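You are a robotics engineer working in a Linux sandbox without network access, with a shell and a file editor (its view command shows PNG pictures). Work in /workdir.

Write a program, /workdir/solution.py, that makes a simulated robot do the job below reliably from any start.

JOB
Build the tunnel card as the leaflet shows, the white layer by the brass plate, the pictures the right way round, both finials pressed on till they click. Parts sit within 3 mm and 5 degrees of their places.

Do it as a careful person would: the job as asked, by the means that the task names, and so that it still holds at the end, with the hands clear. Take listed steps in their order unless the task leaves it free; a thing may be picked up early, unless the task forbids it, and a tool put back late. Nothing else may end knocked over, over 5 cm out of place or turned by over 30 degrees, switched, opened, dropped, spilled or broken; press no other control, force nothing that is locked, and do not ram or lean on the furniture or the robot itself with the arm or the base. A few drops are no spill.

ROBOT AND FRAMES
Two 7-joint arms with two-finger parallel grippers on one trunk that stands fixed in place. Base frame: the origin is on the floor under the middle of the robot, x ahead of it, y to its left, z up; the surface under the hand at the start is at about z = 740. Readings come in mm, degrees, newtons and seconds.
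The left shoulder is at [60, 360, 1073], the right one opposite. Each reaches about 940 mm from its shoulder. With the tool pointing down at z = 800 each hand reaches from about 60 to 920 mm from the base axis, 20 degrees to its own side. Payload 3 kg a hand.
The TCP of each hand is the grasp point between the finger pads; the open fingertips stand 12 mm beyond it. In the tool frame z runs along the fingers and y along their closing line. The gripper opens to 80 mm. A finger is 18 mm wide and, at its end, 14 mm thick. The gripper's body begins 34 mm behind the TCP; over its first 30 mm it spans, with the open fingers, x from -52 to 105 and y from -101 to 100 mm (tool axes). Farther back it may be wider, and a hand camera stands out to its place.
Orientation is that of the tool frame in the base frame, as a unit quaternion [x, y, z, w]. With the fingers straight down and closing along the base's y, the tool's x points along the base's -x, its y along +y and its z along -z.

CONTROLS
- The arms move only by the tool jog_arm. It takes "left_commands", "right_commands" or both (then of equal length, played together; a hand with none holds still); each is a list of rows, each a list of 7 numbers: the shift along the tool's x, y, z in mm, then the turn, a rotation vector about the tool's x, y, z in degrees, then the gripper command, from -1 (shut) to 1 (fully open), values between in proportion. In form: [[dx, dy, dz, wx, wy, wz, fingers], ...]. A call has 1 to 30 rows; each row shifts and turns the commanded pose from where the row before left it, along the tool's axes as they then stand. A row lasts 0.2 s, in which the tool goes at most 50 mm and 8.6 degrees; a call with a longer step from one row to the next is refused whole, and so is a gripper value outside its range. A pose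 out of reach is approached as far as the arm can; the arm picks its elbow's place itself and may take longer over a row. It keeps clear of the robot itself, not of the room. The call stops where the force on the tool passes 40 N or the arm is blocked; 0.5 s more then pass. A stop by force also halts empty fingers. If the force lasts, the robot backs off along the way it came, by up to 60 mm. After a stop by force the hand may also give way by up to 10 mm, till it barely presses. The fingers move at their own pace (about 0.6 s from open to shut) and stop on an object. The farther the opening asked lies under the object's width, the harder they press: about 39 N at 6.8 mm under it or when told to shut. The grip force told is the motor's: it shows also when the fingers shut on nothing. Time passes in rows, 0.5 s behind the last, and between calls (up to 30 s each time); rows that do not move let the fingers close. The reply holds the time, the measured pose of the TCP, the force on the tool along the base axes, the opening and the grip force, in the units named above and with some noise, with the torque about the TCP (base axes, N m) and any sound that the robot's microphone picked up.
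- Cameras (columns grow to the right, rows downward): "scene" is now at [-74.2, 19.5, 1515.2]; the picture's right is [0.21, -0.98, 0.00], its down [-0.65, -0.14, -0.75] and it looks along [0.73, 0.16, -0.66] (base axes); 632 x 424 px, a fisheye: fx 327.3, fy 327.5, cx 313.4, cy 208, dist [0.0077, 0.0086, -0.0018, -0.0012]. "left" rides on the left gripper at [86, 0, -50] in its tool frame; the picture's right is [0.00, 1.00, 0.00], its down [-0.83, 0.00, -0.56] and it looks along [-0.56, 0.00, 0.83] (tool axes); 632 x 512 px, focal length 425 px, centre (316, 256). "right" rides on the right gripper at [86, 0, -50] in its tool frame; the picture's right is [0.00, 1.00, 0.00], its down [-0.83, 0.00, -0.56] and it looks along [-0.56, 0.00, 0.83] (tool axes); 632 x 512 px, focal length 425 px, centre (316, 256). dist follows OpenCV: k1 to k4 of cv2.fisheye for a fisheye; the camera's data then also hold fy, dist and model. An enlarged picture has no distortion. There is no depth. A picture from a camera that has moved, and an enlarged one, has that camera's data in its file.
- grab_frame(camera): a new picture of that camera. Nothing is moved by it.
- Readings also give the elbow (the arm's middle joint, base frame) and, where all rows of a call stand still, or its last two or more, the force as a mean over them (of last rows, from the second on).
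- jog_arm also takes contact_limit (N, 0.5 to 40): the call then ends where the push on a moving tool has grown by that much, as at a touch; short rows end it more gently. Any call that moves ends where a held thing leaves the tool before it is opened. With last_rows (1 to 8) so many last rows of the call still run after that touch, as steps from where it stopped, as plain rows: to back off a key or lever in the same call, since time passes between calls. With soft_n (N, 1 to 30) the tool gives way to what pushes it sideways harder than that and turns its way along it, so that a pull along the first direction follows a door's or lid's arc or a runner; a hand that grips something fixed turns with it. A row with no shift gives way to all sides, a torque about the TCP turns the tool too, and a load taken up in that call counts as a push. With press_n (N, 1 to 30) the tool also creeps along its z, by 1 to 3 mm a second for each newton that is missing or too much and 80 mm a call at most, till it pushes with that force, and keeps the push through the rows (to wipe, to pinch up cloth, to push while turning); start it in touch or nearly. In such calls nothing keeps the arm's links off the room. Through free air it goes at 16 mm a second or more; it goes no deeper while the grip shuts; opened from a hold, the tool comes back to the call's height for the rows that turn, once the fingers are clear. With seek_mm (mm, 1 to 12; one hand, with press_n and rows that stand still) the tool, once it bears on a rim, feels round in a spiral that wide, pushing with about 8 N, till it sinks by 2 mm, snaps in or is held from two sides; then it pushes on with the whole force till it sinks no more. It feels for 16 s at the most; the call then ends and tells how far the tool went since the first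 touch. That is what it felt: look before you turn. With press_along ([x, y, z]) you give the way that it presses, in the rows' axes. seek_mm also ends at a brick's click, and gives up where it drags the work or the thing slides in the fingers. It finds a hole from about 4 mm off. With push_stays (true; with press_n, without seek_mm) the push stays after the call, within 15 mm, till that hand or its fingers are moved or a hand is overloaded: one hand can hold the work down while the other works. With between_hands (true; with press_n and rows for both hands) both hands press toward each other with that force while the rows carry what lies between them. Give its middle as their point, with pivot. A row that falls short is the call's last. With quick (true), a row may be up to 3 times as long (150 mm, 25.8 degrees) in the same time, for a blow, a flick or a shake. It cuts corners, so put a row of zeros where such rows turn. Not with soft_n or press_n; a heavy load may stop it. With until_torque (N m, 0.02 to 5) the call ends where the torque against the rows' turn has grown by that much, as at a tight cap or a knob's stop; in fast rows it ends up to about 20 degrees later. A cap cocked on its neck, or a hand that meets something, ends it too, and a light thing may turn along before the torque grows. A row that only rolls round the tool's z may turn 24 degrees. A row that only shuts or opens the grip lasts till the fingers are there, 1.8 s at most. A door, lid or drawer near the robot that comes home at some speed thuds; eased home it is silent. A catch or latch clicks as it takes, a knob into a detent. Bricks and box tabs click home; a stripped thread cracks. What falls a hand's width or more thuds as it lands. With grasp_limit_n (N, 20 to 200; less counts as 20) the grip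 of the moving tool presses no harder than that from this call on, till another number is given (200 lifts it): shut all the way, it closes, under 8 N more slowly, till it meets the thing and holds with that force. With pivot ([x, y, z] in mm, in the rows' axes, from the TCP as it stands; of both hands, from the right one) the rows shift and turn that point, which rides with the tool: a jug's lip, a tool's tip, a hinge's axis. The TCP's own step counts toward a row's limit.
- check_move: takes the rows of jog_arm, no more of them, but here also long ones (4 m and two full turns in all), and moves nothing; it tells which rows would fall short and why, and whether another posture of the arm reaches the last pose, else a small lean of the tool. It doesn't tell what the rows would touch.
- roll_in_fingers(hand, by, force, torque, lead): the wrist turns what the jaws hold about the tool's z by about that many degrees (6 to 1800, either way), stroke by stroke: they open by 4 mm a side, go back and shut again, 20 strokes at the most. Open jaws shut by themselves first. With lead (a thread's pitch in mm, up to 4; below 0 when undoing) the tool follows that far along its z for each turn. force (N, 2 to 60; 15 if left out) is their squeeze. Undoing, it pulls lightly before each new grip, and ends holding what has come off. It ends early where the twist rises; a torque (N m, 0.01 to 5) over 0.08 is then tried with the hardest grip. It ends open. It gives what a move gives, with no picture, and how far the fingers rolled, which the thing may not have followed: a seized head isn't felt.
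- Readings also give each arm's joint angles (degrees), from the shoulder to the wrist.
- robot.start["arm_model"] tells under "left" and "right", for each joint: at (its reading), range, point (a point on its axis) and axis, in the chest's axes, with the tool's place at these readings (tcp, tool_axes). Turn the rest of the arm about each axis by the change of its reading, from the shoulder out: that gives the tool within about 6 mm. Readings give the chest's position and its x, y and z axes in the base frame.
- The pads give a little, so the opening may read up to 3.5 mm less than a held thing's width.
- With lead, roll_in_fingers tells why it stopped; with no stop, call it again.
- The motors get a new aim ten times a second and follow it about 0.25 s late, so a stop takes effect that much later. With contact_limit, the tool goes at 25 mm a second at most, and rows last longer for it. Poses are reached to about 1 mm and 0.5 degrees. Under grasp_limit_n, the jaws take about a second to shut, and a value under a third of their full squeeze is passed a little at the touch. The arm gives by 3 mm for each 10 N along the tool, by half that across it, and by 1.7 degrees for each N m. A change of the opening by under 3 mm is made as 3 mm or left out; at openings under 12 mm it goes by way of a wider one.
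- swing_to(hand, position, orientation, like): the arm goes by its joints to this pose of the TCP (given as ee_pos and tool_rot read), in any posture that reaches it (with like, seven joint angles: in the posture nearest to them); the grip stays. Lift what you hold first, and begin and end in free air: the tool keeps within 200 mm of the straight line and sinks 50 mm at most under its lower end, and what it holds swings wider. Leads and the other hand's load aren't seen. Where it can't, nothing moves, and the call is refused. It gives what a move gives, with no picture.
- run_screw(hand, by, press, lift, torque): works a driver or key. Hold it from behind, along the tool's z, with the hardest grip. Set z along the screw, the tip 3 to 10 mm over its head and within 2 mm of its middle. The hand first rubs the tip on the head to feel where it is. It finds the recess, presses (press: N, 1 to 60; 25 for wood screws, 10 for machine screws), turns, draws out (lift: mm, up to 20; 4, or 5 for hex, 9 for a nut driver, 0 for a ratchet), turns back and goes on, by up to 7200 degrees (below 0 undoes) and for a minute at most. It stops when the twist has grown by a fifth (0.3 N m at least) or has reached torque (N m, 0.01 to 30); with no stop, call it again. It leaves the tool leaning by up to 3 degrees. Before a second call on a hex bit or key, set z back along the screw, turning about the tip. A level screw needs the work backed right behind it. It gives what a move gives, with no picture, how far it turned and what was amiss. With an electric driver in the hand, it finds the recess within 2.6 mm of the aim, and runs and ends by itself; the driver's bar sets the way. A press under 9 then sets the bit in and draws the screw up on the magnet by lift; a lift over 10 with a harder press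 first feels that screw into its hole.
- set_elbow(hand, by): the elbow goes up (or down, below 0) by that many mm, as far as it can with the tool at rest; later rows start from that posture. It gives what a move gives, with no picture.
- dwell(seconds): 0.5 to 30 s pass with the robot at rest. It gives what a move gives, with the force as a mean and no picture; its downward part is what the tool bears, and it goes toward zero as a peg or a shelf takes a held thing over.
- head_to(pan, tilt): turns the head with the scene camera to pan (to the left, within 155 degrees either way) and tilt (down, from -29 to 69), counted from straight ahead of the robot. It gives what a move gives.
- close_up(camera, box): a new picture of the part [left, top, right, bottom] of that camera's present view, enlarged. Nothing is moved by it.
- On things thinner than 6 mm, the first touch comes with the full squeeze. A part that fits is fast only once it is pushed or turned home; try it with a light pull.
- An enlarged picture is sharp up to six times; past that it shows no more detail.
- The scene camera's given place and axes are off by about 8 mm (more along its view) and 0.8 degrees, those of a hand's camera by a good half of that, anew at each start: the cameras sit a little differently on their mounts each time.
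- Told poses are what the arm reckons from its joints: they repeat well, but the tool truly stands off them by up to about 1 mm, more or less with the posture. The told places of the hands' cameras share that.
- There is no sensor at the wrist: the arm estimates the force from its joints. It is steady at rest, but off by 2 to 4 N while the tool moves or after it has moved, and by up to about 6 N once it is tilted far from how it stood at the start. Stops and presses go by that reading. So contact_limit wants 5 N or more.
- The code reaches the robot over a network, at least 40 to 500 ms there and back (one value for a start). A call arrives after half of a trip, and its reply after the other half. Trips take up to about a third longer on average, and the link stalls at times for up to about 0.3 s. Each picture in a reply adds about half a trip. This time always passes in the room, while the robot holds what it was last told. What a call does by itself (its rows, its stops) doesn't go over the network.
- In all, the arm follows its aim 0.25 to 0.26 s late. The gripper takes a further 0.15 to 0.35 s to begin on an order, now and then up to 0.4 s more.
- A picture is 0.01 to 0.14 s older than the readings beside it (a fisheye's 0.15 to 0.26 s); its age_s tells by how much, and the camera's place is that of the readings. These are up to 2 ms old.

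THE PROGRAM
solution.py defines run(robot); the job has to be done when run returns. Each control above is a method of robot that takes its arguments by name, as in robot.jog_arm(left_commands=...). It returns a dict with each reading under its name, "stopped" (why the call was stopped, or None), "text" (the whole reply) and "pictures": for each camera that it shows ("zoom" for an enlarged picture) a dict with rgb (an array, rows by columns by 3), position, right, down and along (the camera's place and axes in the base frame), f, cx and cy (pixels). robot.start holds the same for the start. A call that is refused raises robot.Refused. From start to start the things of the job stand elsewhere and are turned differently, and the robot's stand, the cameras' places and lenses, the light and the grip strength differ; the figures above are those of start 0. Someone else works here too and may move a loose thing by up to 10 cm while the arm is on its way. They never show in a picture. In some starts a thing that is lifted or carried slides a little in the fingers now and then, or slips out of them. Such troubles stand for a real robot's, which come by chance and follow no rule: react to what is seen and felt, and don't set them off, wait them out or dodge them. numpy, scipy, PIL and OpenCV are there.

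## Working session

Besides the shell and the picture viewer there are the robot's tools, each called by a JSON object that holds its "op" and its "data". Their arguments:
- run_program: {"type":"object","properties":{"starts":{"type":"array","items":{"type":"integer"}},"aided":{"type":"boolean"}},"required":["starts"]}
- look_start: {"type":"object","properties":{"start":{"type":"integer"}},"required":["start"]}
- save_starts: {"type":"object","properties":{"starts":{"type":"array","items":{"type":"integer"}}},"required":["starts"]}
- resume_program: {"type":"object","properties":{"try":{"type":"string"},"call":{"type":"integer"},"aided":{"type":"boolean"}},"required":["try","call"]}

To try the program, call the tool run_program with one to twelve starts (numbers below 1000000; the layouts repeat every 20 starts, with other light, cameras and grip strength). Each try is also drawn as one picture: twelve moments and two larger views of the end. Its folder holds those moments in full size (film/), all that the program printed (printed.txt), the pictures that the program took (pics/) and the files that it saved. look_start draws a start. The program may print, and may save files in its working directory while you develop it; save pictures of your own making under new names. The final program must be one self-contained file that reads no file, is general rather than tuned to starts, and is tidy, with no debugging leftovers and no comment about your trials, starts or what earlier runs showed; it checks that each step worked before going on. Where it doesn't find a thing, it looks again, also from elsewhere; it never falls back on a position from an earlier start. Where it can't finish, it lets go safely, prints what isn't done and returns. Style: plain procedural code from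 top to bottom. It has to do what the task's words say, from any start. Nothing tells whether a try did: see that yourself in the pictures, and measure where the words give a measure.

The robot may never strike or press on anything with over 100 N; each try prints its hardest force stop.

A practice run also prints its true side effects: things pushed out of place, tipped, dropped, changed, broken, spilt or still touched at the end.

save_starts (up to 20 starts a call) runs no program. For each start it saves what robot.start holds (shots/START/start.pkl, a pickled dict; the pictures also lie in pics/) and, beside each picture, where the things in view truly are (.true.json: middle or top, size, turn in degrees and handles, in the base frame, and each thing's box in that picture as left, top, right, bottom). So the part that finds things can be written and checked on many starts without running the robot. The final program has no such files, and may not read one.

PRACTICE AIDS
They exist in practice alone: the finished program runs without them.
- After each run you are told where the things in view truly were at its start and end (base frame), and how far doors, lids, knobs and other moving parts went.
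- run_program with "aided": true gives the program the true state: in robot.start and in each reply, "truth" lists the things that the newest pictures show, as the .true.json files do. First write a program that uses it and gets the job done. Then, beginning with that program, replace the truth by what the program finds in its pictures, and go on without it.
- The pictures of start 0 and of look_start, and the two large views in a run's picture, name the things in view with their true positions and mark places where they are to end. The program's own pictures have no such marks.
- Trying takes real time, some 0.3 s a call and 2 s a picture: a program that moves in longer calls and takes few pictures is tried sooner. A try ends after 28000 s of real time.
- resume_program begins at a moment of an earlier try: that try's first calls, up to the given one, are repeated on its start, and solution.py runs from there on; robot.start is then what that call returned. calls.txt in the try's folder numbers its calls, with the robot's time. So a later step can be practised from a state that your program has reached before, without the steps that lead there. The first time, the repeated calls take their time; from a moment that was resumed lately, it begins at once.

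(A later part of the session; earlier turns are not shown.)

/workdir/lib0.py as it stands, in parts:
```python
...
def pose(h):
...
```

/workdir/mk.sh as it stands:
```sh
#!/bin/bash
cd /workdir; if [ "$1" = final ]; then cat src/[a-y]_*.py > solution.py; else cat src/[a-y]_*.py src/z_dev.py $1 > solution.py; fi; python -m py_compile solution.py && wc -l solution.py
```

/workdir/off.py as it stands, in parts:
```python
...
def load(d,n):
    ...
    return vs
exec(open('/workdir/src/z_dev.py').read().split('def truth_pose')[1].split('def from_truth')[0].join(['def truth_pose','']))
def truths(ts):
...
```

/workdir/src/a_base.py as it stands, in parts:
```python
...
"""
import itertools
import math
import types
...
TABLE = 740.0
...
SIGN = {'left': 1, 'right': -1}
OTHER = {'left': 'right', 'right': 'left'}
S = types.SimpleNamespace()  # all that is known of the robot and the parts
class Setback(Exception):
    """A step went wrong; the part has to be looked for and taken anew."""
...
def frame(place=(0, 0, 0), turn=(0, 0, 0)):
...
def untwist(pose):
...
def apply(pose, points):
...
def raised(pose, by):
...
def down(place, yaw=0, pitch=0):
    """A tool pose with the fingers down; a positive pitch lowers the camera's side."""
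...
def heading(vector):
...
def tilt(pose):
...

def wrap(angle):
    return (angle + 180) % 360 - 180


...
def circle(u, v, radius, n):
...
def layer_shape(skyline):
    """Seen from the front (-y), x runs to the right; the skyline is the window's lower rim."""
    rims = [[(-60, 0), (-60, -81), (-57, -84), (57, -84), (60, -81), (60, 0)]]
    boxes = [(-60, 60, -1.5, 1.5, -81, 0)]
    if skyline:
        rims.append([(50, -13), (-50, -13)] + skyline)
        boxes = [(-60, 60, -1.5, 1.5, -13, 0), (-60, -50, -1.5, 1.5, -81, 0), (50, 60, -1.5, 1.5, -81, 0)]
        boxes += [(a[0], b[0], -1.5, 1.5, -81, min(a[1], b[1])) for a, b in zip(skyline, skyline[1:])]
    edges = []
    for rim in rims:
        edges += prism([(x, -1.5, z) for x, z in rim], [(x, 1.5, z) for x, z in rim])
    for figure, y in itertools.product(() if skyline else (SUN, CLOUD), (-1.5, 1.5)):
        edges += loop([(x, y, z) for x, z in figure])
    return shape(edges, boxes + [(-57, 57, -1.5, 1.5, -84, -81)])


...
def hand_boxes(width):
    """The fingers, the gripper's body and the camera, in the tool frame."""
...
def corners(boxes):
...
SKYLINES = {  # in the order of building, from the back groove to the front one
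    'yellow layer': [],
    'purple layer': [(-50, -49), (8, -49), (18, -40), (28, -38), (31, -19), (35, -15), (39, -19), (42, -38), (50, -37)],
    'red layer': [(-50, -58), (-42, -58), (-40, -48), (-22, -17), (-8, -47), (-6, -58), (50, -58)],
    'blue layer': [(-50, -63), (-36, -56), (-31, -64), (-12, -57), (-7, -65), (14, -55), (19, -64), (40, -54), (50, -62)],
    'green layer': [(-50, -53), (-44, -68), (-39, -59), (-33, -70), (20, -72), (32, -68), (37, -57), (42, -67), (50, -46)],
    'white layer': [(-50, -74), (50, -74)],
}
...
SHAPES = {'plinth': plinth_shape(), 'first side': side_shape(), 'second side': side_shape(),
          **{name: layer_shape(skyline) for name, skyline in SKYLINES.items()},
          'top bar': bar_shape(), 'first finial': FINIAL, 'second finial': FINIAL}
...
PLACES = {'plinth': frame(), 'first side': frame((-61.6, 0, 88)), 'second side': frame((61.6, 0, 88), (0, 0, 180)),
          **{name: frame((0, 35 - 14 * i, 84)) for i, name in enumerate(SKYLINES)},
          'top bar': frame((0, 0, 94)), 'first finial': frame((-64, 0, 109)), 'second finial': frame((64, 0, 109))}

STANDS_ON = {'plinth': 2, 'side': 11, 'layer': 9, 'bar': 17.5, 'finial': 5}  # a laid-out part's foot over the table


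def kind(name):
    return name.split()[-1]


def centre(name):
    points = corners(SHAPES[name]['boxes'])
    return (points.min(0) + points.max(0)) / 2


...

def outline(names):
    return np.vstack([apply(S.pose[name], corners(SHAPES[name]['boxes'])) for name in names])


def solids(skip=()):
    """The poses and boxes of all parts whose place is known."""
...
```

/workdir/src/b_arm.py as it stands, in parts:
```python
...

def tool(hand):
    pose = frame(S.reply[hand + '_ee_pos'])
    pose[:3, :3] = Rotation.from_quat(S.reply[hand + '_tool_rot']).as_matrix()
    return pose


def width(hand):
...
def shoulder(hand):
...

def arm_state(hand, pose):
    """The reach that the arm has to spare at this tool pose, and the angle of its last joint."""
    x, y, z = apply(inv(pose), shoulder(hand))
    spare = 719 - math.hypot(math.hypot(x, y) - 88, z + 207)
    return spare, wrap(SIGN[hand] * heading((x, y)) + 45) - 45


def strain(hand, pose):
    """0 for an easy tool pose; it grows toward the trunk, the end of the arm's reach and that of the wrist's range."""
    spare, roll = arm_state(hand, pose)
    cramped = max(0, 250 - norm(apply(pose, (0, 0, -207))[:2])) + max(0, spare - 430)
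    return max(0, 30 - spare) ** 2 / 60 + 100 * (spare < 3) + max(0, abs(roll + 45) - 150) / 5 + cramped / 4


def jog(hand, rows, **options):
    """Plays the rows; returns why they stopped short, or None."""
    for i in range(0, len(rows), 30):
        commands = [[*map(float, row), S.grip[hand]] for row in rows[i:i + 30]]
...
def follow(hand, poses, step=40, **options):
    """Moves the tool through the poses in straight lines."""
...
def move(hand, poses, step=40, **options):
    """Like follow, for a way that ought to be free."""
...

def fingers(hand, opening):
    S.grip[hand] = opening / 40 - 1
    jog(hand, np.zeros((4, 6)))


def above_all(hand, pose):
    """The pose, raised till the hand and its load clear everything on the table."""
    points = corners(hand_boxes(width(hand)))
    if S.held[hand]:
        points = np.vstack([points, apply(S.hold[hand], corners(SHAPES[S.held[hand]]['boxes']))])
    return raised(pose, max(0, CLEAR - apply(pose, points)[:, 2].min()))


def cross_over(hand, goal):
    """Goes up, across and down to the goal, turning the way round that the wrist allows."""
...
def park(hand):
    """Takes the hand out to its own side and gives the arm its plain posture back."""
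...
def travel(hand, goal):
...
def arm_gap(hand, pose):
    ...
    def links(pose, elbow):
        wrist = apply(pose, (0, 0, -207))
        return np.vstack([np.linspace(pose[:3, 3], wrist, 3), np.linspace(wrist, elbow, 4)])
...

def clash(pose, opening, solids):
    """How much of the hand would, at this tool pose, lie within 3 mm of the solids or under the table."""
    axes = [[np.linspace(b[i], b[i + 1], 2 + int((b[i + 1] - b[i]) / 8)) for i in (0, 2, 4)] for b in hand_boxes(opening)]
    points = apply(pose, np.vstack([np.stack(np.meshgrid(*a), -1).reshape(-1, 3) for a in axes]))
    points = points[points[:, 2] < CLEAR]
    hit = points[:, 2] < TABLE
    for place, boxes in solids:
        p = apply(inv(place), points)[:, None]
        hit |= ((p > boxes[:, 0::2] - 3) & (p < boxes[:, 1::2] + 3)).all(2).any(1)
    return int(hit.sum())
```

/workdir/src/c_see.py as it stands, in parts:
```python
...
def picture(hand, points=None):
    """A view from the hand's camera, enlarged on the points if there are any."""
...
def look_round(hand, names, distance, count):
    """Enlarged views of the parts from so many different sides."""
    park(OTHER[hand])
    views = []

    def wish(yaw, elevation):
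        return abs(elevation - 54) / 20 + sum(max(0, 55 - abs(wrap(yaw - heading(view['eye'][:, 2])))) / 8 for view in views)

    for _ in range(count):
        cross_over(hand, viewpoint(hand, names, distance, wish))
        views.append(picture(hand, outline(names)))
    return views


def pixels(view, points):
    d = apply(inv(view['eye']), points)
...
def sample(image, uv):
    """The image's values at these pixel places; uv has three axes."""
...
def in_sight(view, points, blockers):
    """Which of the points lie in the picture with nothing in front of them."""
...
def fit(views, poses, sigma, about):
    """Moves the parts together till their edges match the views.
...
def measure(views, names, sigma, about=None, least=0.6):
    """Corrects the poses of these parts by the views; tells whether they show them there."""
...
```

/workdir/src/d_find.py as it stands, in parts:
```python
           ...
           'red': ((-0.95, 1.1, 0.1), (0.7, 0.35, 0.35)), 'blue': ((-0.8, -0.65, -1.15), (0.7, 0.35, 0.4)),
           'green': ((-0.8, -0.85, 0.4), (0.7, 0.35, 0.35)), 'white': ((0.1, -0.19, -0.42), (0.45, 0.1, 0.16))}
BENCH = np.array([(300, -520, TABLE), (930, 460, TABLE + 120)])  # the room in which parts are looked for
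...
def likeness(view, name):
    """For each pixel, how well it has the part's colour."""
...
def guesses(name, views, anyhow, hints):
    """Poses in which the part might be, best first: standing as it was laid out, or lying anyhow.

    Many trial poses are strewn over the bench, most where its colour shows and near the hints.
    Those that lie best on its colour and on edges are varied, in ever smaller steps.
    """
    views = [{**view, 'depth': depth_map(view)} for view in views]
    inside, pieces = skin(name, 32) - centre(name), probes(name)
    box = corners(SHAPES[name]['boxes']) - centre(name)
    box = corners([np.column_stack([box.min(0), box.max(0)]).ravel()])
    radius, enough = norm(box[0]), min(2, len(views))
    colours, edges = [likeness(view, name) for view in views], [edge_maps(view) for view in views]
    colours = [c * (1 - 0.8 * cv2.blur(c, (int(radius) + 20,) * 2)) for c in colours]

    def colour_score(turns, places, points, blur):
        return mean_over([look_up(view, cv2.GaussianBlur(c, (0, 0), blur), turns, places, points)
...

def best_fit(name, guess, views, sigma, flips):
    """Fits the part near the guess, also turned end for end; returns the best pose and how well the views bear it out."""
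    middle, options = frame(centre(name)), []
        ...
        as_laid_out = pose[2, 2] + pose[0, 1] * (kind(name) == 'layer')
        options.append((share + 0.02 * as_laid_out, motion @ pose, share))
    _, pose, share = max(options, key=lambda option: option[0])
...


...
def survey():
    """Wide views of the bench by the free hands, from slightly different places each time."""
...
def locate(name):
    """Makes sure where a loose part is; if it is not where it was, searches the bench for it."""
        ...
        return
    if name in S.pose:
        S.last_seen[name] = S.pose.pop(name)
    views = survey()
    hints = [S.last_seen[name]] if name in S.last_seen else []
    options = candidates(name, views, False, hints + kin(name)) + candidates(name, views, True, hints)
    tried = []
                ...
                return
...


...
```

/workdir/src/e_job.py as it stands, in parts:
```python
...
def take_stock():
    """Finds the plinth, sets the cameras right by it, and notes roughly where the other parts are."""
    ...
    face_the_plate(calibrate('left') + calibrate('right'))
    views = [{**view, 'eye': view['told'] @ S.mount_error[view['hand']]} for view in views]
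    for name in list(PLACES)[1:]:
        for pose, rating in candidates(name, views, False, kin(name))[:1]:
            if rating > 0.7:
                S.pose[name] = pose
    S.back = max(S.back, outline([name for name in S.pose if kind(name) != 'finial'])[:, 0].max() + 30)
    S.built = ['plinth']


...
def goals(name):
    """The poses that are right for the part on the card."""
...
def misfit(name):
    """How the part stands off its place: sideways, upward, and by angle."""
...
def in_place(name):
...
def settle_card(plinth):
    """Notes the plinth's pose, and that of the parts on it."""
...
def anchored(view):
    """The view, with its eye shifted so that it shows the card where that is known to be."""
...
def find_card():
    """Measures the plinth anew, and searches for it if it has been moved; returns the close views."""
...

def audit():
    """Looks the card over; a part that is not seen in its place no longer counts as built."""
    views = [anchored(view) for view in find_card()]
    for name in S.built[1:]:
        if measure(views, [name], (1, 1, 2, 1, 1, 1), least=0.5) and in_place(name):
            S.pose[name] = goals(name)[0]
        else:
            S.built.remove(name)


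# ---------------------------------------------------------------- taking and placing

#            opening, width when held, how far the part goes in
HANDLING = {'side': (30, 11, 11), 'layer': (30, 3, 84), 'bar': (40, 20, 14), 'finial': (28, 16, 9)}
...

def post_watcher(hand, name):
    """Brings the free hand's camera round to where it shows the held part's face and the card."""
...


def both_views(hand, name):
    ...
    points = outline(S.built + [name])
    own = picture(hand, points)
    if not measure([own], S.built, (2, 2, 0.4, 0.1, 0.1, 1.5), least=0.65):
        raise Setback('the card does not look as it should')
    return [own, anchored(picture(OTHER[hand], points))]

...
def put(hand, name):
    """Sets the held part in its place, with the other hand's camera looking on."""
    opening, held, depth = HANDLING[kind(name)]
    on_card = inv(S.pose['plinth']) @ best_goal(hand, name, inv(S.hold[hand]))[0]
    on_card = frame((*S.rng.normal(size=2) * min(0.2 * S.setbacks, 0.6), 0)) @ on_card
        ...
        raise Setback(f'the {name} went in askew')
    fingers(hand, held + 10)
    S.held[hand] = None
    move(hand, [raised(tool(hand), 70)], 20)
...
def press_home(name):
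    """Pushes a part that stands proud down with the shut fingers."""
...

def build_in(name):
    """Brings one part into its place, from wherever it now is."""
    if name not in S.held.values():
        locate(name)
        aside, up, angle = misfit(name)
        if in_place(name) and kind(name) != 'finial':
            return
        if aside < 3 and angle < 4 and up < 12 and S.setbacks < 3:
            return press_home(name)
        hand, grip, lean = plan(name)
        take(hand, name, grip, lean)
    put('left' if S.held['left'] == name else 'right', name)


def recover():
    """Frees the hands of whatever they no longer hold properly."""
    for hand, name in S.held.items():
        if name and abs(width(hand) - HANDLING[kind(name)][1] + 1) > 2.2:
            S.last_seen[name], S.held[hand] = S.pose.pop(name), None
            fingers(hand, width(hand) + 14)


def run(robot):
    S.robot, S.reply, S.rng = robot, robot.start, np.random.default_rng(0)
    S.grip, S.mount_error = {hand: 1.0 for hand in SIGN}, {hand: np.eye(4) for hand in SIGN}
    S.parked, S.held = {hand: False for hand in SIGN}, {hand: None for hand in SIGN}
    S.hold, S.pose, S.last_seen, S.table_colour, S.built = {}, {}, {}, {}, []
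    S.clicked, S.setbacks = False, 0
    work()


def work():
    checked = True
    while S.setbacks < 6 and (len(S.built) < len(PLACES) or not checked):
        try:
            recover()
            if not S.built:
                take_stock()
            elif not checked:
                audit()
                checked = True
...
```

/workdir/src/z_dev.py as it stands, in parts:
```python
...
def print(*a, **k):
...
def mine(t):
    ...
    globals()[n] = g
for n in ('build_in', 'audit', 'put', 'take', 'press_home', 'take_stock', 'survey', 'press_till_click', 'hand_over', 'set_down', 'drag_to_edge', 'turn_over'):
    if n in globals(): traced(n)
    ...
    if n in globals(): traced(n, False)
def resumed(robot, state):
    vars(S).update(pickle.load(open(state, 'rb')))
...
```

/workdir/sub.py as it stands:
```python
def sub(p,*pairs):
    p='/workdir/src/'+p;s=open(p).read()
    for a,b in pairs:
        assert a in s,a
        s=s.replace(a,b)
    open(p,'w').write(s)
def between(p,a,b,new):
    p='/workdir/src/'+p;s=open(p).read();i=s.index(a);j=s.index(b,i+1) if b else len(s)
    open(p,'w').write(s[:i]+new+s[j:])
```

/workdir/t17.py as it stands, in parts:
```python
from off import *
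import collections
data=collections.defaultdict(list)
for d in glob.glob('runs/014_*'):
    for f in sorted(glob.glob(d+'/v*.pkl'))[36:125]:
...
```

View /workdir/start0/pics/000_scene.png

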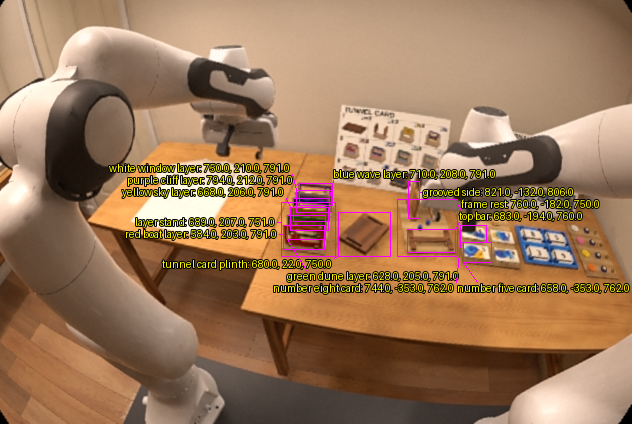

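```bash
cd /workdir; cat > e1.py <<'E'
from sub import *
sub('a_base.py',
("rims.append([(50, -13), (-50, -13)] + skyline)","rims.append([(50, -12.7), (-50, -12.7)] + skyline)"),
("""    'purple layer': [(-50, -49), (8, -49), (18, -40), (28, -38), (31, -19), (35, -15), (39, -19), (42, -38), (50, -37)],
    'red layer': [(-50, -58), (-42, -58), (-40, -48), (-22, -17), (-8, -47), (-6, -58), (50, -58)],
    'blue layer': [(-50, -63), (-36, -56), (-31, -64), (-12, -57), (-7, -65), (14, -55), (19, -64), (40, -54), (50, -62)],
    'green layer': [(-50, -53), (-44, -68), (-39, -59), (-33, -70), (20, -72), (32, -68), (37, -57), (42, -67), (50, -46)],
""","""    'purple layer': [(-50, -49.4), (8, -49.4), (18, -40.6), (28, -38.4), (31, -19.5), (35, -15.5), (39, -19.5),
                     (42, -38.4), (50, -37.4)],
    'red layer': [(-50, -58.6), (-42, -58.6), (-40, -48.4), (-22, -17.4), (-8, -47.4), (-6, -58.6), (50, -58.6)],
    'blue layer': [(-50, -63.4), (-36, -56.4), (-31, -64.4), (-12, -57.4), (-7, -65.4), (14, -55.4), (19, -64.4),
                   (40, -54.4), (50, -62.4)],
    'green layer': [(-50, -53.3), (-44, -68.3), (-39, -59.3), (-33, -70.3), (20, -72.3), (32, -68.3), (37, -57.3),
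                    (42, -67.3), (50, -46.5)],
"""),
("""STANDS_ON = {'plinth': 2, 'side': 11, 'layer': 9, 'bar': 17.5, 'finial': 5}  # a laid-out part's foot over the table
""","""STANDS_ON = {'plinth': 2, 'side': 11, 'layer': 9, 'bar': 17.5, 'finial': 5}  # a laid-out part's foot over the table
HOLDERS = {  # the boxes of the stand or rest that lie round a laid-out part, in its frame
    'layer': np.array([(-68, 68, -21, 21, -93, -84), (-54, -42, -9, 9, -84, -70), (42, 54, -9, 9, -84, -70)]),
    'side': np.array([(-40, 40, -60, 60, -108, -103), (-9, 9, -48, 48, -103, -88)]),
    'bar': np.array([(-84, 84, -50, 110, -23.5, -18.5), (-73, -55, -40, 40, -18.5, -6), (55, 73, -40, 40, -18.5, -6)])}
"""),
("""def outline(names):""","""def extent(name):
    return corners(SHAPES[name]['boxes'])


def outline(names):"""),
("points = corners(SHAPES[name]['boxes'])\n    return (points.min(0) + points.max(0)) / 2","return (extent(name).min(0) + extent(name).max(0)) / 2"),
("apply(S.pose[name], corners(SHAPES[name]['boxes']))","apply(S.pose[name], extent(name))"),
)
sub('d_find.py',("box = corners(SHAPES[name]['boxes']) - centre(name)","box = extent(name) - centre(name)"))
between('b_arm.py','def arm_state','def jog','''def arm_state(hand, pose):
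    """The reach that the arm has to spare at this tool pose, the angle of its last joint, and how its wrist is wrung."""
    x, y, z = apply(inv(pose), shoulder(hand))
    spare = 719 - math.hypot(math.hypot(x, y) - 88, z + 207)
    elbow = apply(inv(pose), (shoulder(hand) + apply(pose, WRIST)) / 2 + (0, 0, 75 + 0.7 * spare))
    wrung = abs(wrap(heading(elbow) - heading((x, y)))) + max(0, 110 - norm(elbow[:2]))
    return spare, wrap(SIGN[hand] * heading(elbow) + 45) - 45, wrung


def strain(hand, pose):
    """0 for an easy tool pose; it grows toward the trunk, the end of the arm's reach and that of the wrist's range."""
    spare, roll, wrung = arm_state(hand, pose)
    cramped = max(0, 250 - norm(apply(pose, WRIST)[:2])) + max(0, spare - 430) + max(0, wrung - 60)
    return max(0, 30 - spare) ** 2 / 60 + 100 * (spare < 3) + max(0, abs(roll + 45) - 150) / 5 + cramped / 4


''')
sub('b_arm.py',
("def tool(hand):","WRIST = (0, 0, -207)  # in the tool frame\n\n\ndef tool(hand):"),
("wrist = apply(pose, (0, 0, -207))","wrist = apply(pose, WRIST)"),
("apply(S.hold[hand], corners(SHAPES[S.held[hand]]['boxes']))","apply(S.hold[hand], extent(S.held[hand]))"),
("def fingers(hand, opening):",'''def feel_toward(hand, goal, step):
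    """Goes slowly toward the goal till the hand touches something; returns how far it stopped short."""
    follow(hand, [goal], step, contact_limit=8)
    return norm(goal[:3, 3] - tool(hand)[:3, 3])


def fingers(hand, opening):'''))
between('b_arm.py','def clash',None,'''def clash(pose, opening, solids, margin=3):
    """How much of the hand would, at this tool pose, lie under the table or within the margin of the solids."""
    axes = [[np.linspace(b[i], b[i + 1], 2 + int((b[i + 1] - b[i]) / 7)) for i in (0, 2, 4)] for b in hand_boxes(opening)]
    points = apply(pose, np.vstack([np.stack(np.meshgrid(*a), -1).reshape(-1, 3) for a in axes]))
    hit = points[:, 2] < TABLE - 2
    for place, boxes in solids:
        low, high, p = boxes[:, 0::2] - margin, boxes[:, 1::2] + margin, apply(inv(place), points)
        near = ((p > low.min(0)) & (p < high.max(0))).all(1)
        hit[near] |= ((p[near, None] > low) & (p[near, None] < high)).all(2).any(1)
    return int(hit.sum())


''')
sub('d_find.py',
("def best_fit(name, guess, views, sigma, flips):",'''def facing(name, pose, views):
    """From -1 to 1: how far a layer's colour follows its skyline rather than that of the layer turned round."""
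    if len(SKYLINES.get(name, ())) < 3:
        return 0.0
    x, z = np.mgrid[-48:49, -72:-14].reshape(2, -1)
    own, mirrored = (np.interp(u, *np.transpose(SKYLINES[name])) for u in (x, -x))
    telling, found = (z < own - 0.5) & (z > mirrored + 0.5), []
    for view in views:
        eye = apply(inv(pose), view['eye'][:3, 3])
        y = np.full(len(x), -1.5 * np.sign(eye[1]) * np.sign(eye[2] + 60))
        pair = [apply(pose, np.column_stack([u, y, z])[telling]) for u in (x, -x)]
        seen = in_sight(view, pair[0], solids(skip=[name])) & in_sight(view, pair[1], solids(skip=[name]))
        solid, clear = (sample(likeness(view, name), pixels(view, points)[None])[0] > 0.03 for points in pair)
        found.append((abs(eye[1]) / norm(eye)) ** 2 * np.array([solid[seen].sum() - clear[seen].sum(), seen.sum() + 20]))
    return np.divide(*np.sum(found, axis=0))


def best_fit(name, guess, views, sigma, flips):'''),
("""        options.append((share + 0.02 * as_laid_out, motion @ pose, share))""","""        options.append((share + 0.02 * as_laid_out + 0.4 * facing(name, motion @ pose, views), motion @ pose, share))"""))
E
python e1.py; ./mk.sh final; cat > t18.py <<'E'
from off import *
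import re
for d in sorted(glob.glob('runs/014_*')):
    log=open(d+'/log.txt').read()
    for name in list(SKYLINES):
        m=re.search(r'v\[(\d+), (\d+)\] '+name,log.split(f'build_in ({name})')[1]) if f'build_in ({name})' in log else None
        if not m: continue
        vs=[load(d,int(n)) for n in m.groups()];S.pose=vs[0]['poses'];S.table_colour=vs[0]['table_colour'];T0=S.pose[name];o=[]
        t=[t for t in vs[0]['truth'] if mine(t)==name][0]
        if abs(wrap(heading(T0[:,0])-t['yaw']))>90:T0=T0@frame(turn=(0,0,180))
        for flip in (0,180):
            T=T0@frame(turn=(0,0,flip));m,sh=fit(vs,{name:T},(4,4,2,2,1,3),T@frame(centre(name)));o+=[sh,facing(name,m@T,vs)]
        print(d[-2:],name[:3],np.round(o,2),end='; ')
    print()
E
python t18.py
```

```text
1186 solution.py
12 yel [0.93 0.   0.71 0.  ]; 12 pur [ 0.78  0.82  0.63 -0.82]; 
41 yel [0.93 0.   0.73 0.  ]; 41 pur [ 0.86  0.83  0.72 -0.83]; 41 red [ 0.92  0.84  0.84 -0.86]; 41 blu [ 0.88  0.77  0.84 -0.67]; 41 gre [ 0.85  0.61  0.83 -0.54]; 41 whi [0.81 0.   0.81 0.  ]; 
47 yel [0.89 0.   0.77 0.  ]; 47 pur [ 0.79  0.82  0.58 -0.81]; 47 red [ 0.77  0.83  0.7  -0.82]; 47 blu [ 0.72  0.63  0.78 -0.59]; 47 gre [ 0.69  0.42  0.71 -0.43]; 47 whi [0.81 0.   0.81 0.  ]; 
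50 yel [0.96 0.   0.77 0.  ]; 50 pur [ 0.84  0.81  0.69 -0.79]; 50 red [ 0.93  0.84  0.84 -0.84]; 50 blu [ 0.86  0.8   0.87 -0.75]; 50 gre [ 0.83  0.66  0.82 -0.59]; 50 whi [0.87 0.   0.87 0.  ]; 
```

```bash
cd /workdir; cat > e2.py <<'E'
from sub import *
import os
s=open('src/e_job.py').read()
open('src/e_card.py','w').write(s[:s.index('# ---------------------------------------------------------------- taking and placing')])
os.remove('src/e_job.py')
sub('a_base.py',("import itertools\n","import collections\nimport itertools\n"),
("""def wrap(angle):""",'''def slant(pose):
    """How far a tool points off straight down."""
    return 180 - tilt(pose)


def wrap(angle):'''))
sub('e_card.py',
("""                S.pose[name] = pose
    S.back = max""","""                S.pose[name] = pose
    S.holders = [(pose, HOLDERS[kind(name)]) for name, pose in S.pose.items() if kind(name) in HOLDERS]
    S.back = max"""),
("""    views = [{**view, 'eye': view['told'] @ S.mount_error[view['hand']]} for view in views]
""","""    S.overview = views = [{**view, 'eye': view['told'] @ S.mount_error[view['hand']]} for view in views]
"""))
between('e_card.py','def audit',None,'''def audit():
    """Looks the card over from the top down; a part that is not seen in its place no longer counts as built."""
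    views = [anchored(view) for view in find_card()]
    for name in S.built[:0:-1]:
        if measure(views, [name], (1, 1, 2, 1, 1, 1), least=0.45) and in_place(name):
            S.pose[name] = goals(name)[0]
            if kind(name) == 'bar':  # it locks in, and hides, all that is under it
                return
        else:
            S.built.remove(name)


''')
sub('c_see.py',('''    park(OTHER[hand])
    views = []
''','''    if S.held[OTHER[hand]] not in names:
        park(OTHER[hand])
    views = []
'''))
sub('d_find.py',
("'white': ((0.1, -0.19, -0.42), (0.45, 0.1, 0.16))}","'white': ((0.1, -0.19, -0.42), (0.45, 0.1, 0.16)),\n           'table': ((0, 0, 0), (0.3, 0.08, 0.13))}"),
("""    return views


def nearer_hand""","""    S.overview = views
    return views


def nearer_hand"""),
("""    if name in S.pose:
        S.last_seen[name] = S.pose.pop(name)
    views = survey()
    hints = [S.last_seen[name]] if name in S.last_seen else []
""","""    if name in S.pose:
        S.hints[name].append(S.pose.pop(name))
    views, hints = survey(), S.hints[name][-2:]
"""))
open('src/d_find.py','a').write('''def free_spot():
    """A place within reach of both hands with bare table all round it."""
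    known = outline([name for name in S.pose if name not in S.held.values()])
    known = np.vstack([known, *(apply(pose, corners(boxes)) for pose, boxes in S.holders)])
    spots = np.array([(x, y, TABLE) for x in range(420, 600, 20) for y in range(-200, 201, 25)])
    disc = np.array([(*point, 0) for radius in (20, 45, 70) for point in circle(0, 0, radius, 12)])
    points, bare = (spots[:, None] + disc).reshape(-1, 3), 0
    for view in S.overview:
        shown = sample(likeness(view, 'table'), pixels(view, points)[None])[0] > 0.2
        bare = np.maximum(bare, shown & in_sight(view, points, []))
    room = norm((spots[:, None] - known)[..., :2], axis=2).min(1)
    cost = 300 * (1 - bare.reshape(len(spots), -1).mean(1)) - np.minimum(room, 140) + norm(spots - (480, 0, TABLE), axis=1) / 5
    return spots[cost.argmin()]


''')
open('src/f_hold.py','w').write('''# ---------------------------------------------------------------- taking a part and changing the grip on it

Pinch = collections.namedtuple('Pinch', 'grip thickness opening cost')  # grip: the tool's pose in the part's frame
X, Y, Z = np.eye(3)
MEETING = (490, 0, TABLE + 250)  # where the hands pass a part between them
SLANT_LIMIT = {'side': 36, 'layer': 24, 'bar': 24, 'finial': 15}  # of the tool, as it sets the part in


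def jaws(point, along, closing, depth, thickness, room, cost=0, pitches=range(-60, 61, 15)):
    """Pinches of a point: the fingers come along one axis, pitched about their closing line, and reach depth past it."""
    for y, pitch in itertools.product((closing, -closing), pitches):
        pose = frame(point)
        pose[:3, :3] = np.column_stack([np.cross(y, along), y, along])
        grip = pose @ frame(turn=(0, -pitch, 0)) @ frame((0, 0, depth - 12))
        yield Pinch(grip, thickness, thickness + room, cost + abs(pitch) / 6)


def pinches(name):
    """All the ways to take hold of the part."""
    ways, signs = [], (1, -1)
    if kind(name) == 'finial':
        for turn in np.radians(range(0, 180, 15)):
            ways += jaws((0, 0, -10), -Z, np.array((math.cos(turn), math.sin(turn), 0)), 2.5, 16, 12, 0, range(-180, 180, 10))
    elif kind(name) == 'bar':
        for x, depth in itertools.product((0, 20, -20, 38, -38), (5, 2.5)):
            ways += jaws((x, 0, -3), -Z, Y, depth, 20, 20, abs(x) / 10 + 5 - depth)
        for a, b in itertools.product(signs, signs):
            ways += [*jaws((66 * a, 30 * b, -3), -a * X, Z, 6, 6, 22), *jaws((64 * a, 37 * b, -3), -b * Y, Z, 6, 6, 22)]
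            ways += jaws((64 * a, 32 * b, -3), -Z, X, 2.5, 18, 14)
    elif kind(name) == 'side':
        ways += [*jaws((0, 0, -6), -Z, X, 12, 11, 19, 0, range(-60, 61, 10)), *jaws((0, 0, -91), Z, X, 6, 10, 19)]
        for a, b in itertools.product(signs, signs):
            ways += [*jaws((0, 38 * a, -50 + 22 * b), -a * Y, X, 8, 11, 19), *jaws((0, 28 * a, -6), -Z, X, 8, 11, 19, 4)]
            ways += jaws((0, 0, -99), a * X, Y, 4 + b, 60, 14, 1 - b, range(-45, 46, 15))
    else:
        for x in (0, 22, -22, 45, -45):
            ways += [*jaws((x, 0, -8), -Z, Y, 7, 3, 27, abs(x) / 6), *jaws((x, 0, -79), Z, Y, 6, 3, 20)]
            ways += jaws((x, 0, -5), -Z, Y, 5, 3, 11, abs(x) / 6 + 8)
        for a, z in itertools.product(signs, (-20, -42, -64)):
            ways += jaws((55 * a, 0, z), -a * X, Y, 6, 3, 16)
        for a, b, depth in itertools.product(signs, signs, (1.2, 8) if SKYLINES[name] else ()):
            for z in (-27, -37, -47):
                ways += jaws((55 * a, 0, z), b * Y, X, depth, 10, 11, (8 - depth) / 2)
            ways += jaws((36 * a, 0, -6.35), b * Y, Z, depth, 12.7, 11, (8 - depth) / 2, (0, 15, -15))
    return ways


def best_goal(hand, name, grip):
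    """The goal that is easiest to reach with this grip, and its cost; 100 if the part can't be set in like this."""
    if norm(grip[:3, 3]) > 33 or slant(grip) > SLANT_LIMIT[kind(name)]:
        return None, 100

    def cost(goal):
        return max(strain(hand, goal @ grip), strain(hand, raised(goal @ grip, 110))) + backward(goal @ grip)

    goal = min(goals(name), key=cost)
    return goal, min(cost(goal), 100)


def backward(pose):
    """A cost for a tool pose whose camera stands out toward the leaflet."""
    return max(0, pose[0, 0]) * max(0, pose[0, 3] - 700) / 30


def onward(hand, name, grip):
    """The cost of all that is left to do once the hand holds the part like this."""
    if kind(name) == 'finial':
        return min(best_goal(hand, name, grip)[1], 50 + slant(grip) / 2)
    in_the_way = apply(grip, corners(hand_boxes(20)))[:, 2].max() - 20
    return min(best_goal(hand, name, grip)[1], 45 + max(0, in_the_way) / 5)


def leaning(name, grip, lean):
    """The part's pose once the jaws have turned it by this much: a layer in its slot about its foot, else about the grip."""
    pose = S.pose[name]
    if kind(name) == 'layer' and tilt(pose) < 8:
        upright = frame(apply(pose, (0, 0, -84)), (0, 0, heading(pose[:2, 0])))
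        return upright @ frame(turn=(lean / 4, 0, 0)) @ frame((0, 0, 84))
    return pose @ grip @ frame((0, 0, 7), (lean, 0, 0)) @ frame((0, 0, -7)) @ inv(grip)


def cheapest(options, extra):
    """Of options that begin with their cost, the best one when a dear-to-reckon extra cost is added."""
    best, least = None, math.inf
    for option in sorted(options, key=lambda option: option[0])[:1500]:
        if option[0] < least and (cost := option[0] + extra(*option[1:])) < least:
            best, least = option[1:], cost
    if best is None:
        raise Setback('no way to hold the part was found')
    return best


def plan(name):
    """Chooses the hand, the pinch and the lean that suit both the part's present place and its goal."""
    pose, middle, options = S.pose[name], frame(centre(name)), []
    if kind(name) == 'finial':
        S.pose[name] = frame(pose[:3, 3], (0, 0, heading(pose[:2, 2]))) @ frame(turn=(0, tilt(pose), 0))
    if kind(name) == 'bar' and tilt(pose) > 90:
        S.pose[name] = pose @ middle @ frame(turn=(180, 0, 0)) @ inv(middle)
    for pinch in pinches(name):
        rest = {}
        for lean in (0, 12, -12, 20, -20, 28, -28) if pinch.thickness < 7 else (0,):
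            at = leaning(name, pinch.grip, lean) @ pinch.grip
            if slant(at) > 70 or apply(at, corners(hand_boxes(pinch.opening)))[:, 2].min() < TABLE - 4:
                continue
            rest = rest or {hand: onward(hand, name, pinch.grip) + 3 * S.parked[hand] for hand in SIGN}
            cost = pinch.cost + abs(lean) * 0.4 + max(0, slant(at) - 30) / 4 + backward(at)
            cost += 20 * sum(norm(untwist(inv(at) @ tried)) < 20 for tried in S.tried)
            for hand in SIGN:
                effort = max(strain(hand, at), strain(hand, at @ frame((0, 0, -30))))
                options.append((cost + effort + rest[hand], hand, pinch, lean))

    def crowding(hand, pinch, lean):
        at, others = leaning(name, pinch.grip, lean) @ pinch.grip, solids(skip=[name])
        hits = clash(at, pinch.opening, others) + clash(at @ frame((0, 0, -30)), pinch.opening, others)
        hits += clash(at, pinch.opening, S.holders, -1) / 2 + clash(at, pinch.opening, [(S.pose[name], SHAPES[name]['boxes'])], 1)
        return 25 * math.sqrt(hits)

    return cheapest(options, crowding)


def gripping(hand):
    return max(0.5, S.thickness[hand] - 3.8) < width(hand) < S.thickness[hand] + 2


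def check_grip(hand):
    if not gripping(hand):
        raise Setback(f'the {S.held[hand]} is no longer in the fingers')


def close_in(hand, name, pinch, part):
    """Goes the last way to the part at this pose and shuts the fingers on it; backs off if that fails."""
    at, S.thickness[hand] = part @ pinch.grip, pinch.thickness
    if not follow(hand, [at @ frame((0, 0, -22))], 10) and feel_toward(hand, at, 5) < 4:
        if apply(at, (0, 0, 12))[2] < apply(part, extent(name))[:, 2].min() + 1:  # down to what it lies on
            feel_toward(hand, at @ frame((0, 0, 2.5)), 1)
        fingers(hand, 0)
        if gripping(hand):
            S.held[hand], S.hold[hand] = name, inv(tool(hand)) @ part
            return
        fingers(hand, pinch.opening)
    move(hand, [at @ frame((0, 0, -45))], 15)
    raise Setback(f'the fingers did not get hold of the {name}')


def take(name):
    hand, pinch, lean = plan(name)
    S.tried.append(leaning(name, pinch.grip, lean) @ pinch.grip)
    fingers(hand, pinch.opening)
    travel(hand, S.tried[-1] @ frame((0, 0, -40)))
    sigma = (1.5, 1.5, 1.5, 0, 0, 0) if kind(name) == 'finial' else (1.5, 1.5, 0.8, 0.7, 0.3, 0.7)
    if not measure([picture(hand, outline([name]))], [name], sigma, least=0.45):
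        raise Setback(f'the {name} is not where it was')
    S.rested, part = S.pose[name], leaning(name, pinch.grip, lean)
    close_in(hand, name, pinch, part)
    S.tried.pop()
    S.sure = tilt(S.rested) < 8 or kind(name) == 'finial'
    move(hand, [frame(25 * (part[:3, 2] if tilt(part) < 8 else Z)) @ tool(hand)], 8)


def study(hand, name):
    """Finds out how the part sits in the fingers, even if it has swung round in them."""
    poses = [down(MEETING, yaw) for yaw in range(0, 360, 30)]
    travel(hand, min(poses, key=lambda pose: strain(hand, pose) + norm(untwist(inv(pose) @ tool(hand))[3:]) / 30))
    views = [picture(hand), *look_round(OTHER[hand], [name], 400, 2)]
    check_grip(hand)
    pads, options = tool(hand) @ frame((0, 0, 7)), []
    for swing in range(-80, 81, 20):
        pose = pads @ frame(turn=(0, swing, 0)) @ inv(pads) @ S.pose[name]
        motion, share = fit(views, {name: pose}, (5, 1.5, 5, 3, 8, 3), pads)
        options.append((share - abs(swing) / 1000, motion @ pose))
    share, pose = max(options, key=lambda option: option[0])
    if share < 0.55:
        set_down(hand)
        raise Setback(f'the {name} was not made out in the fingers')
    if facing(name, pose, views) < -0.3:
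        pose = pose @ frame(turn=(0, 0, 180))
    S.pose[name], S.hold[hand], S.sure = pose, inv(tool(hand)) @ pose, True


def hand_over(giver, name):
    """Passes the part to the other hand, in a grip that is nearer to the one needed."""
    taker, held, options = OTHER[giver], inv(S.hold[giver]), []
    for pinch in pinches(name):
        apart = apply(held, WRIST) - apply(pinch.grip, WRIST)
        if norm(apart) < 270 or pinch.cost > 8:
            continue
        across = frame(turn=Rotation.align_vectors([SIGN[giver] * Y], [apart])[0].as_rotvec(degrees=True))
        cost = pinch.cost + onward(taker, name, pinch.grip) + 10 * S.rng.random() * min(S.setbacks, 2)
        for angle in range(0, 360, 20):
            part = frame(MEETING, (0, angle, 0)) @ across @ frame(-centre(name))
            slants = slant(part @ held), slant(part @ pinch.grip)
            if max(slants) < 100:
                options.append((cost + strain(giver, part @ held) + strain(taker, part @ pinch.grip) + sum(slants) / 10, pinch, part))

    def crowding(pinch, part):
        hits = clash(part @ pinch.grip, pinch.opening, [(part @ held, hand_boxes(S.thickness[giver]))], 12)
        return 40 * math.sqrt(hits + clash(part @ pinch.grip, pinch.opening, [(part, SHAPES[name]['boxes'])], 2))

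    pinch, part = cheapest(options, crowding)
    travel(giver, part @ held)
    check_grip(giver)
    fingers(taker, pinch.opening)
    for back, sigma in ((120, (3, 3, 3, 2, 2, 2)), (40, (1.5, 1.5, 1.5, 1, 1, 1))):
        cross_over(taker, S.pose[name] @ pinch.grip @ frame((0, 0, -back)))
        if not measure([picture(taker, outline([name]))], [name], sigma, tool(giver), least=0.5):
            raise Setback(f'the {name} has shifted in the fingers')
    close_in(taker, name, pinch, S.pose[name])
    S.held[giver] = None
    fingers(giver, S.thickness[giver] + 14)
    move(giver, [tool(giver) @ frame((0, 0, -120))], 20)


def set_down(hand):
    """Lays the held part on the bare table, as nearly upright (a finial) or flat as the hand can."""
    name, spot, options = S.held[hand], free_spot(), []
    for yaw, pitch in itertools.product(range(0, 360, 15), range(-40, 31, 10)):
        at = down(spot, yaw, pitch)
        points = apply(at @ S.hold[hand], extent(name))
        lowest = min(points[:, 2].min(), apply(at, corners(hand_boxes(width(hand) + 14)))[:, 2].min())
        at = raised(at, TABLE - lowest)
        awry = tilt(at @ S.hold[hand]) if kind(name) == 'finial' else np.ptp(points[:, 2])
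        options.append((strain(hand, at) + awry / 2 + points[:, 2].min() - lowest + abs(pitch) / 20 + clash(at, 30, solids([name])), at))
    at = min(options, key=lambda option: option[0])[1]
    travel(hand, raised(at, 20))
    feel_toward(hand, raised(at, -4), 2)
    S.held[hand] = None
    fingers(hand, width(hand) + 14)
    move(hand, [tool(hand) @ frame((0, 0, -45))], 10)


''')
open('src/g_job.py','w').write(s[s.index('def post_watcher'):].join(['''# ---------------------------------------------------------------- setting the parts in

DEPTH = {'side': 11, 'layer': 84, 'bar': 14, 'finial': 9}  # how far a part goes in


''','']))
sub('g_job.py',
("""    own = picture(hand, points)
    if not measure([own], S.built, (2, 2, 0.4, 0.1, 0.1, 1.5), least=0.65):
        raise Setback('the card does not look as it should')
""","""    own = picture(hand, points)
    measure([own], S.built, (2, 2, 0.4, 0.1, 0.1, 1.5), least=0.6)
"""),
("    opening, held, depth = HANDLING[kind(name)]\n","    depth, opening = DEPTH[kind(name)], S.thickness[hand] + 10\n"),
("    fingers(hand, held + 10)\n","    fingers(hand, opening)\n"))
between('g_job.py','def build_in',None,'''def build_in(name):
    """Brings one part into its place, from wherever it now is."""
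    for _ in range(10):
        hand = next((hand for hand in SIGN if S.held[hand] == name), None)
        if not hand:
            locate(name)
            aside, up, angle = misfit(name)
            if in_place(name) and kind(name) != 'finial':
                return
            if aside < 3 and angle < 4 and up < 12 and S.setbacks < 3:
                return press_home(name)
            take(name)
        elif not S.sure:
            study(hand, name)
        elif best_goal(hand, name, inv(S.hold[hand]))[1] < 60:
            return put(hand, name)
        elif kind(name) == 'finial':
            set_down(hand)
        else:
            hand_over(hand, name)
    raise Setback(f'the {name} could not be brought into the right grip')


def take_note_of_losses():
    """Opens a hand that has lost its part; that is looked for where it was taken from, then where it fell."""
    for hand, name in S.held.items():
        if name:
            jog(hand, np.zeros((2, 6)))
        if name and not gripping(hand):
            S.hints[name].append(S.pose[name])
            S.pose[name], S.held[hand] = S.rested, None
            fingers(hand, width(hand) + 14)


def run(robot):
    S.robot, S.reply, S.rng = robot, robot.start, np.random.default_rng(0)
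    S.grip, S.mount_error = {hand: 1.0 for hand in SIGN}, {hand: np.eye(4) for hand in SIGN}
    S.parked, S.held = {hand: False for hand in SIGN}, {hand: None for hand in SIGN}
    S.hold, S.thickness, S.pose, S.table_colour, S.hints = {}, {}, {}, {}, collections.defaultdict(list)
    S.built, S.tried, S.clicked, S.setbacks = [], [], False, 0
    work()


def work():
    troubled = False
    for _ in range(36):
        name = next((name for name in PLACES if name not in S.built), None)
        try:
            if S.setbacks:
                take_note_of_losses()
            if not S.built:
                take_stock()
            elif not name or (troubled and S.setbacks in (0, 2, 5)):
                audit()
                troubled = False
                if len(S.built) == len(PLACES):
                    break
                continue
            else:
                build_in(name)
                S.built.append(name)
                settle_card(S.pose['plinth'])
            S.setbacks, S.tried = 0, []
        except (Setback, S.robot.Refused) as trouble:
            print('Setback:', trouble)
            S.setbacks, S.sure, troubled = S.setbacks + 1, False, bool(S.built)
            if S.setbacks > 8:
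                break
    for hand in SIGN:
        if S.held[hand]:
            set_down(hand)
        park(hand)
    print('Not done:', [name for name in PLACES if name not in S.built])
''')
sub('z_dev.py',("'press_till_click', 'hand_over',","'press_till_click', 'study', 'hand_over',"),
("def resumed(robot, state):",'''DROPS = {}
_jog2 = jog
def jog(hand, rows, **o):
    name = S.held[hand]
    if name in DROPS and not o and np.abs(rows).sum() > 1:
        DROPS[name] -= len(rows)
        if DROPS[name] < 0:
            k = len(rows) + DROPS.pop(name)
            if k > 26: _jog2(hand, rows[:k - 2]); rows = rows[k - 2:]; k = 2
            g = (width(hand) + 14) / 40 - 1
            S.reply = S.robot.jog_arm(**{hand + '_commands': [[*map(float, r), -1.0 if i < k else g] for i, r in enumerate([*rows[:k + 3], *np.zeros((1, 6))])]})
            _jog2(hand, np.zeros((5, 6))); print('    [test drop]', name, S.pose[name][:3, 3].round())
            return 'the held thing left the tool'
    return _jog2(hand, rows, **o)
def resumed(robot, state):'''))
E
python e2.py; ./mk.sh final; cat > t19.py <<'E'
from off import *
import types
st=pickle.load(open('shots/0/start.pkl','rb'))
S.robot=types.SimpleNamespace(start=st);S.reply=st
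vars(S).update(pickle.load(open('runs/014_start47/s0039.pkl','rb')));S.tried=[];S.setbacks=0
S.holders=[(pose, HOLDERS[kind(name)]) for name, pose in S.pose.items() if kind(name) in HOLDERS]
def show(name):
    t=time.time();h,p,l=plan(name);at=leaning(name,p.grip,l)@p.grip
    print(name,h,untwist(p.grip).round(),p[1:],l,'slant %.0f'%slant(at),at[:3,3].round(),'%.1fs'%(time.time()-t),'onward %.0f'%onward(h,name,p.grip));return h,p
for name in list(PLACES)[1:]:
    show(name)
for name,pose in (('red layer',frame((450,0,741.5),(0,0,30))@frame(turn=(90,0,0))),('purple layer',frame((450,0,741.5),(0,0,130))@frame(turn=(-90,0,0))),('first side',frame((450,0,745.5),(0,0,30))@frame(turn=(0,90,0))),('first finial',frame((450,0,748),(0,0,30))@frame(turn=(0,90,0))),('first finial',frame((450,0,740),(180,0,0))),('top bar',frame((450,0,740),(180,0,0)))):
    old=S.pose[name];S.pose[name]=pose;show(name);S.pose[name]=old
E
python t19.py
```

```text
1395 solution.py
first side right [   0.    0.   -6.  116. -116.   21.] (11, 30, 3.3333333333333335) 0 slant 20 [ 730. -153.  843.] 0.1s onward 4
second side right [   0.    0.   -6.  127. -127.    0.] (11, 30, 0.0) 0 slant 0 [ 744. -232.  842.] 0.1s onward 0
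yellow layer left [  0.   0.  -3.   0. 180.   0.] (3, 30, 0.0) 0 slant 0 [648. 177. 830.] 0.4s onward 0
purple layer left [  0.   0.  -3. 180.   0.   0.] (3, 30, 0.0) 0 slant 0 [774. 178. 829.] 0.5s onward 0
red layer right [  0.   0.  -3. 180.   0.   0.] (3, 30, 0.0) 0 slant 0 [563. 177. 830.] 0.5s onward 0
blue layer left [  0.   0.  -3.   0. 180.   0.] (3, 30, 0.0) 0 slant 0 [689. 178. 829.] 0.5s onward 0Traceback (most recent call last):
  File "/workdir/t19.py", line 11, in <module>
    show(name)
    ~~~~^^^^^^
  File "/workdir/t19.py", line 8, in show
    t=time.time();h,p,l=plan(name);at=leaning(name,p.grip,l)@p.grip
                        ~~~~^^^^^^
  File "/workdir/solution.py", line 1094, in plan
    pose, middle, options = S.pose[name], frame(centre(name)), []
                            ~~~~~~^^^^^^
KeyError: 'green layer'
```

```bash
cd /workdir; python - <<'E'
from sub import *
sub('f_hold.py',("""    S.tried.pop()
    S.sure = tilt(S.rested) < 8 or kind(name) == 'finial'
    move(hand, [frame(25 * (part[:3, 2] if tilt(part) < 8 else Z)) @ tool(hand)], 8)
""","""    move(hand, [frame(25 * (part[:3, 2] if tilt(part) < 8 else Z)) @ tool(hand)], 8)
    check_grip(hand)
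    S.tried.pop()
    S.sure = tilt(S.rested) < 8 or kind(name) == 'finial'
"""))
E
./mk.sh final; sed -i "s/^for name in list(PLACES)\[1:\]:/for name in list(S.pose)[6:]:/" t19.py; python t19.py
```

```text
1396 solution.py
blue layer left [  0.   0.  -3.   0. 180.   0.] (3, 30, 0.0) 0 slant 0 [689. 178. 829.] 0.5s onward 0
white layer left [  0.   0.  -3.   0. 180.   0.] (3, 30, 0.0) 0 slant 0 [729. 178. 830.] 0.5s onward 0
top bar right [  0.   0.   4.   0. 180.   0.] (20, 40, 0.0) 0 slant 0 [ 593. -217.  767.] 0.1s onward 0
first finial right [  -1.   -1.   -1. -162.  -67.  -14.] (16, 28, 1.6666666666666667) 0 slant 10 [ 673. -248.  763.] 1.4s onward 2
second finial right [  0.   0.  -0.  23. 178.   0.] (16, 28, 0.0) 0 slant 0 [ 646. -184.  763.] 0.3s onward 0
red layer right [ 55.  11. -37.  69.  69. -69.] (10, 21, 3.4) 0 slant 0 [479.  60. 752.] 0.2s onward 45
purple layer right [-55. -11. -37. -69.  69.  69.] (10, 21, 3.4) 0 slant 0 [514. -18. 752.] 0.2s onward 45
first side right [  -9.    0. -101.    0.   75.    0.] (60, 74, 4.5) 0 slant 15 [362. -51. 754.] 0.2s onward 45
first finial right [ -7.   0.  -4.   0. 130.  -0.] (16, 28, 8.333333333333334) 0 slant 40 [447.  -2. 755.] 0.1s onward 75
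first finial right [  0.   5. -18.  24.  24. -88.] (16, 28, 25.0) 0 slant 30 [455.   0. 758.] 0.1s onward 100
top bar right [  0.   0.   6.   0. 180.   0.] (20, 40, 2.5) 0 slant 0 [450.   0. 752.] 0.1s onward 0
```

```bash
cd /workdir; python - <<'E'
from sub import *
sub('f_hold.py',("""        return min(best_goal(hand, name, grip)[1], 50 + slant(grip) / 2)
""","""        pitch = heading(-grip[2, [2, 0]])
        return min(best_goal(hand, name, grip)[1], 50 + max(0, pitch - PITCHES[-1], PITCHES[0] - pitch) / 3)
"""),("range(0, 360, 15), range(-40, 31, 10)):","range(0, 360, 15), PITCHES):"),
("SLANT_LIMIT =","PITCHES = range(-40, 31, 10)  # at which the fingertips still reach the table\nSLANT_LIMIT ="))
E
cat > src/r4.py <<'E'
def _run(robot):
    resumed(robot, '/workdir/runs/014_start47/s0039.pkl')
    S.tried, S.setbacks, S.thickness, S.hints = [], 0, {}, collections.defaultdict(list)
    S.holders = [(pose, HOLDERS[kind(name)]) for name, pose in S.pose.items() if kind(name) in HOLDERS]
    survey()
    global put
    def put(hand, name):
        study(hand, name); print('READY', name, untwist(inv(S.hold[hand])).round(1))
        if name == 'first side' or 'layer' in name:
            S.pose['plinth'] = S.pose['plinth']
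        travel(hand, down((450, 250 - 250 * N, TABLE + 130), 0, 0)); S.held[hand] = None; fingers(hand, 40); S.pose.pop(name)
    for N, name in enumerate(('red layer', 'first side')):
        locate(name); take(name); set_down('left' if S.held['left'] else 'right')
        for attempt in range(3):
            try:
                build_in(name); break
            except (Setback, S.robot.Refused) as e:
                print('Setback:', e); S.setbacks += 1; S.sure = False; take_note_of_losses()
        S.setbacks, S.tried = 0, []
        for h in SIGN:
            if S.held[h]: return
E
./mk.sh src/r4.py
```

```text
1523 solution.py
```

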